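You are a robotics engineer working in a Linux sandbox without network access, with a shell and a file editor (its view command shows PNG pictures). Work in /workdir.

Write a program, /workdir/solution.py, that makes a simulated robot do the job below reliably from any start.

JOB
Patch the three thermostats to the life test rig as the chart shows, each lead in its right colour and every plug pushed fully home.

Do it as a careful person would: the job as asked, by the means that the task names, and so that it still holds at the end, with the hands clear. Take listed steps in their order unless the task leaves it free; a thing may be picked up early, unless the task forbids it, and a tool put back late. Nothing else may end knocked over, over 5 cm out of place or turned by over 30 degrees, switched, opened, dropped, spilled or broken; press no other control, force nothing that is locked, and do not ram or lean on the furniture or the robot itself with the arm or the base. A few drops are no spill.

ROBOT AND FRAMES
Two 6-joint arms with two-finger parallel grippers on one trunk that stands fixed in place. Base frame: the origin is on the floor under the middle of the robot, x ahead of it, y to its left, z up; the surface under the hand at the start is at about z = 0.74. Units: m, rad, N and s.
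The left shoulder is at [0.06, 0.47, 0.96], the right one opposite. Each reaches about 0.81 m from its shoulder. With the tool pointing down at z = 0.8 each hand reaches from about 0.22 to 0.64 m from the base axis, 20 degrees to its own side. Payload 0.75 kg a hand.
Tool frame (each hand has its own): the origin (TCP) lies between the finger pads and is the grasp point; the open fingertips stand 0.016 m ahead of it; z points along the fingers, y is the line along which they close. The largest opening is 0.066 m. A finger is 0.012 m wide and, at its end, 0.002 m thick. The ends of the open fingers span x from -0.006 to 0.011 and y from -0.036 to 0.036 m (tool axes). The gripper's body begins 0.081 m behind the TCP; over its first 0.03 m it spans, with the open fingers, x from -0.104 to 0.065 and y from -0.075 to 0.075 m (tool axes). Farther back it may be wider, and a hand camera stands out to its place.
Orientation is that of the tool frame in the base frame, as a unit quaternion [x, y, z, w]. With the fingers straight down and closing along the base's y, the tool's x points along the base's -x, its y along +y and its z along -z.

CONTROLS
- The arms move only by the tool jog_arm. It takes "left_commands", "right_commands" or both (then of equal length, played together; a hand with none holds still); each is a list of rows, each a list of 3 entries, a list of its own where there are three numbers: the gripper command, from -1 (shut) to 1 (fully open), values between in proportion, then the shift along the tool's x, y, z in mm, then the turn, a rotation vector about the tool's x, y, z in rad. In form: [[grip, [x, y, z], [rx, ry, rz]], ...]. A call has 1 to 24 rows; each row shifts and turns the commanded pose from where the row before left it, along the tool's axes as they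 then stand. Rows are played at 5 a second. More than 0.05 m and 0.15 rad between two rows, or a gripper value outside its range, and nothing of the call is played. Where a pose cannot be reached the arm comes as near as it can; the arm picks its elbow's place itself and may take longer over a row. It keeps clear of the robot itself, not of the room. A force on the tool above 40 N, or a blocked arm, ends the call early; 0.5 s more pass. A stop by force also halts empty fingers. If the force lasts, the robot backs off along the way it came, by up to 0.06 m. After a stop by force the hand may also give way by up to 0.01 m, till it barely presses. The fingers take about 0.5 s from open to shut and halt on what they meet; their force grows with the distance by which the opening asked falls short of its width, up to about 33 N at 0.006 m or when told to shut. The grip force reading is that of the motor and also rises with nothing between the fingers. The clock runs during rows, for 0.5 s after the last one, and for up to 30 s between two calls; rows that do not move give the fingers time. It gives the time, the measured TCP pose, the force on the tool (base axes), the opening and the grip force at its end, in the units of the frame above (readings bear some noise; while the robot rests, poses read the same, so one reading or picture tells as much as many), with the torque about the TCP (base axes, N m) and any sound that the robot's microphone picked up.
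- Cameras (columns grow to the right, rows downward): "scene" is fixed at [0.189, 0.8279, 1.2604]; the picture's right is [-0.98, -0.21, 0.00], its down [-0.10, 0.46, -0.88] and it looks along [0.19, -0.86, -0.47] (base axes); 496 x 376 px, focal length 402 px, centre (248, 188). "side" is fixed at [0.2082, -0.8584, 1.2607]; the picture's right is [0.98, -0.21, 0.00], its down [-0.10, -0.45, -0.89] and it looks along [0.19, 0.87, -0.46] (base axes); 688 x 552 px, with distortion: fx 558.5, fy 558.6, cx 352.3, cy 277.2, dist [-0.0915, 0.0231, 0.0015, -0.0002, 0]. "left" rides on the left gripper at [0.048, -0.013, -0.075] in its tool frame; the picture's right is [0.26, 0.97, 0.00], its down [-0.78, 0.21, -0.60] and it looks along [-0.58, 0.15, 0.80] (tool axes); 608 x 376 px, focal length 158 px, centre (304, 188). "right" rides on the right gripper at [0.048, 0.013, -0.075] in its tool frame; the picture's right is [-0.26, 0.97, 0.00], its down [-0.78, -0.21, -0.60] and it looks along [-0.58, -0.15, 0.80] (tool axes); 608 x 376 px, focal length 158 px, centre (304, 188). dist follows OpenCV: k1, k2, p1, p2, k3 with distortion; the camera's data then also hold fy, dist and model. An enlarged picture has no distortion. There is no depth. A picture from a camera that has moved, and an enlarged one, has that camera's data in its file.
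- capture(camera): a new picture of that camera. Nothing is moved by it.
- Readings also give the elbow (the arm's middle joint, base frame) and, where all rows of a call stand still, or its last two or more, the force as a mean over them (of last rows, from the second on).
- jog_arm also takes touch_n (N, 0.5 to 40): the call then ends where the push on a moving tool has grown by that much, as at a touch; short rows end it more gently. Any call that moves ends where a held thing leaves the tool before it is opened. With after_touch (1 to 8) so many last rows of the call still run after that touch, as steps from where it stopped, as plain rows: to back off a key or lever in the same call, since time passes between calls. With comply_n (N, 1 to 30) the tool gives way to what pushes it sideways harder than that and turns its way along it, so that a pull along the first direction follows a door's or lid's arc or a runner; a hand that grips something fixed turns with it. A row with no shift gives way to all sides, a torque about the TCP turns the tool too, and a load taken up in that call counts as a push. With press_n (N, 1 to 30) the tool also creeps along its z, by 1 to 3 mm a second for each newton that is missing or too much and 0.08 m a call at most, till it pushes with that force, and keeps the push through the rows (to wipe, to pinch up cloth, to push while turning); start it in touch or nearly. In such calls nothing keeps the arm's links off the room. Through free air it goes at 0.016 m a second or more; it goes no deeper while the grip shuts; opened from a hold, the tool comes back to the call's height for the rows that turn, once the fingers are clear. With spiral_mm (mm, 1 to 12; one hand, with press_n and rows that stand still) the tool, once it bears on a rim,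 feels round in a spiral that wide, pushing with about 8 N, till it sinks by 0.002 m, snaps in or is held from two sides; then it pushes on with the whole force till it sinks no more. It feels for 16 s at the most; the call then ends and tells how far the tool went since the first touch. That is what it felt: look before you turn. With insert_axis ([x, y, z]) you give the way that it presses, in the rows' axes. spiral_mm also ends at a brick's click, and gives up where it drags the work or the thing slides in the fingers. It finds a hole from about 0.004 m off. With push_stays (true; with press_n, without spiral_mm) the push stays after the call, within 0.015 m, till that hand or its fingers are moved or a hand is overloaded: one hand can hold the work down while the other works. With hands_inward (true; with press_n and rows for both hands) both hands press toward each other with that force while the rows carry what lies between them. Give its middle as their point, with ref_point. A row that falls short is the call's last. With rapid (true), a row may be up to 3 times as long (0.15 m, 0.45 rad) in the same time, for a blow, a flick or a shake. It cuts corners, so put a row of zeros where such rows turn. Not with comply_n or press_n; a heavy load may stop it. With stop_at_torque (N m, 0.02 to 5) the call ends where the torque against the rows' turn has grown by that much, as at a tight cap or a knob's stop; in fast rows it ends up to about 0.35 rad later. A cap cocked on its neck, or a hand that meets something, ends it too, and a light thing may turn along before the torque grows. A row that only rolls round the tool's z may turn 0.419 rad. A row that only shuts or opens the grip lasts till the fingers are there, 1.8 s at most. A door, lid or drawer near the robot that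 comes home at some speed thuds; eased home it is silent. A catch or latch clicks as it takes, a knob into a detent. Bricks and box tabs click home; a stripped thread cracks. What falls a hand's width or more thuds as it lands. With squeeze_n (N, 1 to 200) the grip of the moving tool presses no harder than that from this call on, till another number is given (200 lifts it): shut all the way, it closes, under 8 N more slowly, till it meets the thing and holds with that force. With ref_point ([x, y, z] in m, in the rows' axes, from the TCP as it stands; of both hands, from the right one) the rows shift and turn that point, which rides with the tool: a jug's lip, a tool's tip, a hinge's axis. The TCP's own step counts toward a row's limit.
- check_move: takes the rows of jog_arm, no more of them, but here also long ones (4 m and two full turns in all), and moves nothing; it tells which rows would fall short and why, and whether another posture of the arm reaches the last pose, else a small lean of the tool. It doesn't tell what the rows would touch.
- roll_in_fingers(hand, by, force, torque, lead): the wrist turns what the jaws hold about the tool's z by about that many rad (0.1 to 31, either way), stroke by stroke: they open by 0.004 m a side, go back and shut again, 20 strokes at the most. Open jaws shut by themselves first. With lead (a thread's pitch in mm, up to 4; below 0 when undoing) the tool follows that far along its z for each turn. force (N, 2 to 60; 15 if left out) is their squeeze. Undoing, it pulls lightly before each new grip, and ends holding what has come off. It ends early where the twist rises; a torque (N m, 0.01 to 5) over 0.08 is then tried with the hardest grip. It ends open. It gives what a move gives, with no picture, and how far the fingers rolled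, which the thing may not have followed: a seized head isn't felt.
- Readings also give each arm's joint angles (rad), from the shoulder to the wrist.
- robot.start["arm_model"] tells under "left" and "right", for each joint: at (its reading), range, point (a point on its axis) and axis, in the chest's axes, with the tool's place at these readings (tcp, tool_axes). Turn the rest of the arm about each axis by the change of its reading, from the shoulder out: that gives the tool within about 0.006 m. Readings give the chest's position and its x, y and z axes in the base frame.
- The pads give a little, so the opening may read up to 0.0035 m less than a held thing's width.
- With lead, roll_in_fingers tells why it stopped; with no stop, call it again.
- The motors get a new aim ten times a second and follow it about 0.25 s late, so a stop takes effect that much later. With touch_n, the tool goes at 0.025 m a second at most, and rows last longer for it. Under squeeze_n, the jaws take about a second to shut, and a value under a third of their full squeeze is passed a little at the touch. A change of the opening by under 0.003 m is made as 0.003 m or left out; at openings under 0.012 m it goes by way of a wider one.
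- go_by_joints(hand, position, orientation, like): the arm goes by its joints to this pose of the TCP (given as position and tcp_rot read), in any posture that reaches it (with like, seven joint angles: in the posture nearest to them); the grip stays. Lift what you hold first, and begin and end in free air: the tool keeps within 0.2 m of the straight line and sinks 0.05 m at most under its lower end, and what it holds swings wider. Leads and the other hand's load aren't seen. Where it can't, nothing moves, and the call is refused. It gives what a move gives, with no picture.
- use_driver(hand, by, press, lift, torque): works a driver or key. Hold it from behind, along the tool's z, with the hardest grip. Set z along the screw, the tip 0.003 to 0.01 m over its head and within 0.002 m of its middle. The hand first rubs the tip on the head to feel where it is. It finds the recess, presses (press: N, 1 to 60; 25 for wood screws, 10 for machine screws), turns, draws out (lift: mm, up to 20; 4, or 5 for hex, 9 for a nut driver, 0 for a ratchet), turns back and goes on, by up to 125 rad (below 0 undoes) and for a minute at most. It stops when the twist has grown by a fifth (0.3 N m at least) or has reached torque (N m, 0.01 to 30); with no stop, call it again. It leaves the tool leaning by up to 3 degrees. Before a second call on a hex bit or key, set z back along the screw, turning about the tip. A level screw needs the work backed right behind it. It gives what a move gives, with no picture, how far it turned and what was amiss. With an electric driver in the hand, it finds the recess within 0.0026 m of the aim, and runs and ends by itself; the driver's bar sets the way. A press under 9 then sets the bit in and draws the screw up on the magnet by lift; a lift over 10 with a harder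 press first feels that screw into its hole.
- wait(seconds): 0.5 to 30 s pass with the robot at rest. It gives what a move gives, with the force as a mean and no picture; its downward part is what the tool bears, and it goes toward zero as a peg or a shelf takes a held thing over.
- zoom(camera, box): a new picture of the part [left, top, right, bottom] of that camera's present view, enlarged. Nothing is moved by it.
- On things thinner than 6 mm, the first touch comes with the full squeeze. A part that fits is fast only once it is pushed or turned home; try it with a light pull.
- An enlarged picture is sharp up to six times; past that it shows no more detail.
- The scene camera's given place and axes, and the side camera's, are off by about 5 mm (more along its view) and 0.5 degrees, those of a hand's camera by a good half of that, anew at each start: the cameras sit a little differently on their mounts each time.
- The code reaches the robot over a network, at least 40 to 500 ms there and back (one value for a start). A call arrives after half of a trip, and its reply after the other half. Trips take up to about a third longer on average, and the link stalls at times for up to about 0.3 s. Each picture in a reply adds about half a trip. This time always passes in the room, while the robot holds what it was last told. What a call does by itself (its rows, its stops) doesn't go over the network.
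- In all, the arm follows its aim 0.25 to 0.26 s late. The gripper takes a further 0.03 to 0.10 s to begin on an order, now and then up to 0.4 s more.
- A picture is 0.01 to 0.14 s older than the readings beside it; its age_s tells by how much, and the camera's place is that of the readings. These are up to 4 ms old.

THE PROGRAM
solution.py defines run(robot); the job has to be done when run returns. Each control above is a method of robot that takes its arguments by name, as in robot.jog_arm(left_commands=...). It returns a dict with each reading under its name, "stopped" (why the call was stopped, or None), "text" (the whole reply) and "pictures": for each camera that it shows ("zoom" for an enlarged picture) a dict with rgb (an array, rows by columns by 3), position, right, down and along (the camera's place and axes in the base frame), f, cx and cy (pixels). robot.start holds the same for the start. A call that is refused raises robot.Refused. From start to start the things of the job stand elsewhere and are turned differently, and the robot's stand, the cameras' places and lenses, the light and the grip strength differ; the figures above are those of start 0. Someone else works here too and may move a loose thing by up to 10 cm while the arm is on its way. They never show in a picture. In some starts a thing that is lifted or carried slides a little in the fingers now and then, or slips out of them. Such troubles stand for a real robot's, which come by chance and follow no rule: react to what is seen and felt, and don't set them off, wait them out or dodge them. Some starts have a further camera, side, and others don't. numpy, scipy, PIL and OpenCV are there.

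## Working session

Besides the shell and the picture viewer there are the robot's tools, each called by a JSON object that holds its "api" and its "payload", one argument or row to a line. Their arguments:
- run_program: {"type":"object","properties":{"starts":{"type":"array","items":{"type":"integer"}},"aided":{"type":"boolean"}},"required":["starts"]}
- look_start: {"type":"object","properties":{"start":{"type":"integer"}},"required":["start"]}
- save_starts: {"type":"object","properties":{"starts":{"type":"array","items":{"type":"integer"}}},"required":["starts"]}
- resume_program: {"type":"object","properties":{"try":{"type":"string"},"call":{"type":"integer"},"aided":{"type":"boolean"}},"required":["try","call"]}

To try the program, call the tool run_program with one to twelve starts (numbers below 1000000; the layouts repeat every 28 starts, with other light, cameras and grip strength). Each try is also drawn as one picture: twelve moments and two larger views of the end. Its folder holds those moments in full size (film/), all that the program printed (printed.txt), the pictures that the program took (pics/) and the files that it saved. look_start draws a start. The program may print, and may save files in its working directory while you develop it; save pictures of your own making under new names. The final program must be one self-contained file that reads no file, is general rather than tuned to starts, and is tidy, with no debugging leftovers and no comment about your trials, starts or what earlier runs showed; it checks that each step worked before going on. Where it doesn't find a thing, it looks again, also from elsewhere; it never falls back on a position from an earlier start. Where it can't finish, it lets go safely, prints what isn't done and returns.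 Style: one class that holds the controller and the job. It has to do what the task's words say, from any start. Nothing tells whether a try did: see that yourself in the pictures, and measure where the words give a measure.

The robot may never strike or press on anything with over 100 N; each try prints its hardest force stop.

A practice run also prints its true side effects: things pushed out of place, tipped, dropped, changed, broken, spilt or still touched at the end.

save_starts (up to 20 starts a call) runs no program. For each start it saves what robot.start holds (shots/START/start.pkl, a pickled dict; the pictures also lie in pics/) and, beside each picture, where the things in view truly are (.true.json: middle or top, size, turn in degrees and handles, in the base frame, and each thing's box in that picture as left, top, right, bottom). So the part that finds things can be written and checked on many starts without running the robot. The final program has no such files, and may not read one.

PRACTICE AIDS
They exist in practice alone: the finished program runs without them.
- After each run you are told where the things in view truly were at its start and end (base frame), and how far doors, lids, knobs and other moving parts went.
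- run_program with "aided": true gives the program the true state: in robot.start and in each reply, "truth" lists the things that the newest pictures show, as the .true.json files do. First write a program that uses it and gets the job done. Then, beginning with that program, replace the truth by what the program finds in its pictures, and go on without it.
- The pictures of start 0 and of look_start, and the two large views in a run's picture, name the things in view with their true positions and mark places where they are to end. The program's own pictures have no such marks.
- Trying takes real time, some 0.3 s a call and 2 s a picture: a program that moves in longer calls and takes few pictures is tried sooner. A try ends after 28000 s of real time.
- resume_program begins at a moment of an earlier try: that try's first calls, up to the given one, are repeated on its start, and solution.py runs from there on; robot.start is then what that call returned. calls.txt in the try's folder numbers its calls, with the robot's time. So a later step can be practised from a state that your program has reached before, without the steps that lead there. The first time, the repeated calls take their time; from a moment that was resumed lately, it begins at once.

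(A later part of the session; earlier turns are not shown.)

View /workdir/tmp/m1.png

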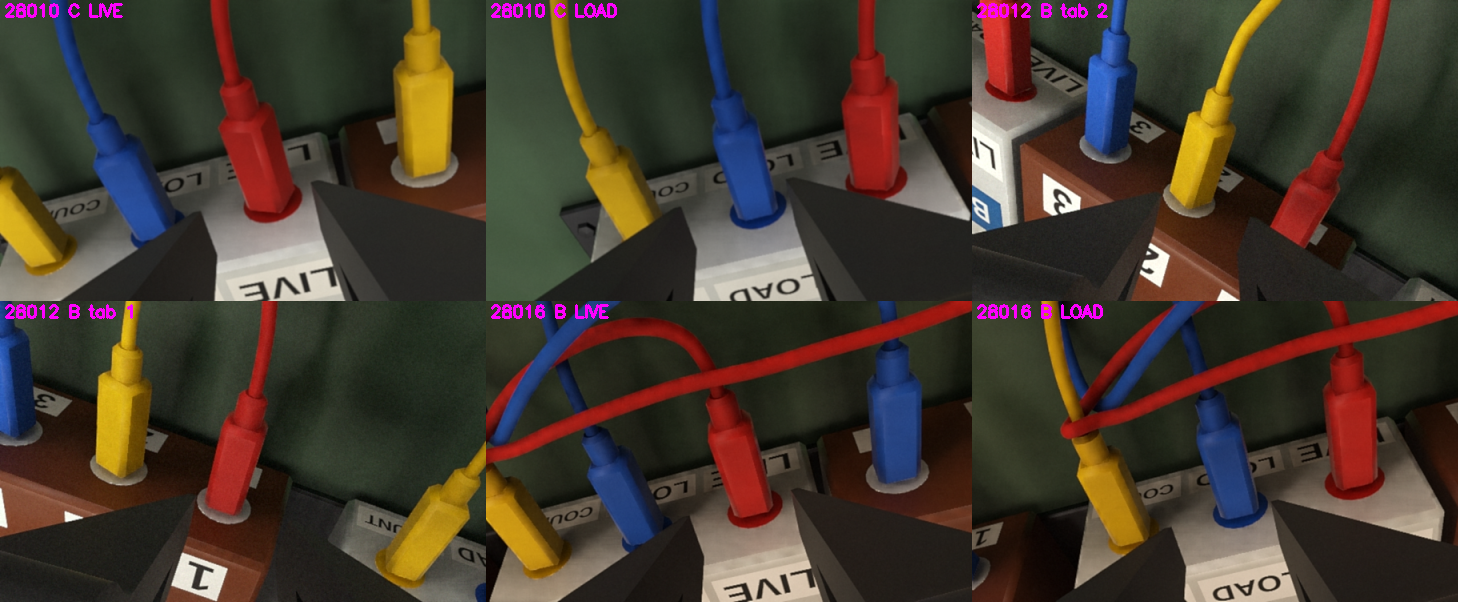

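View /workdir/tmp/m2.png

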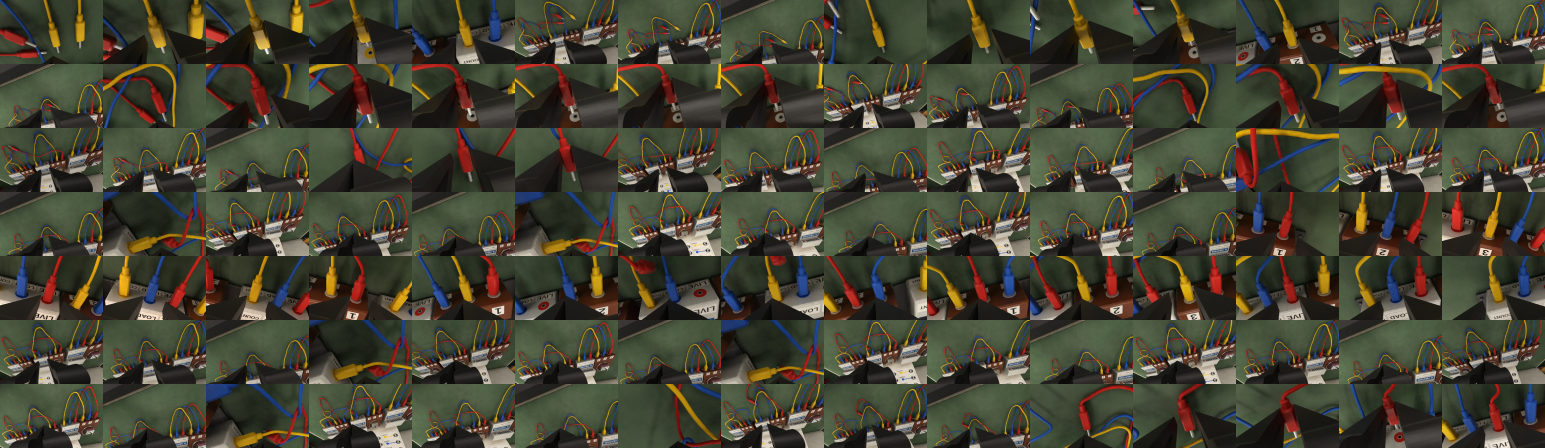

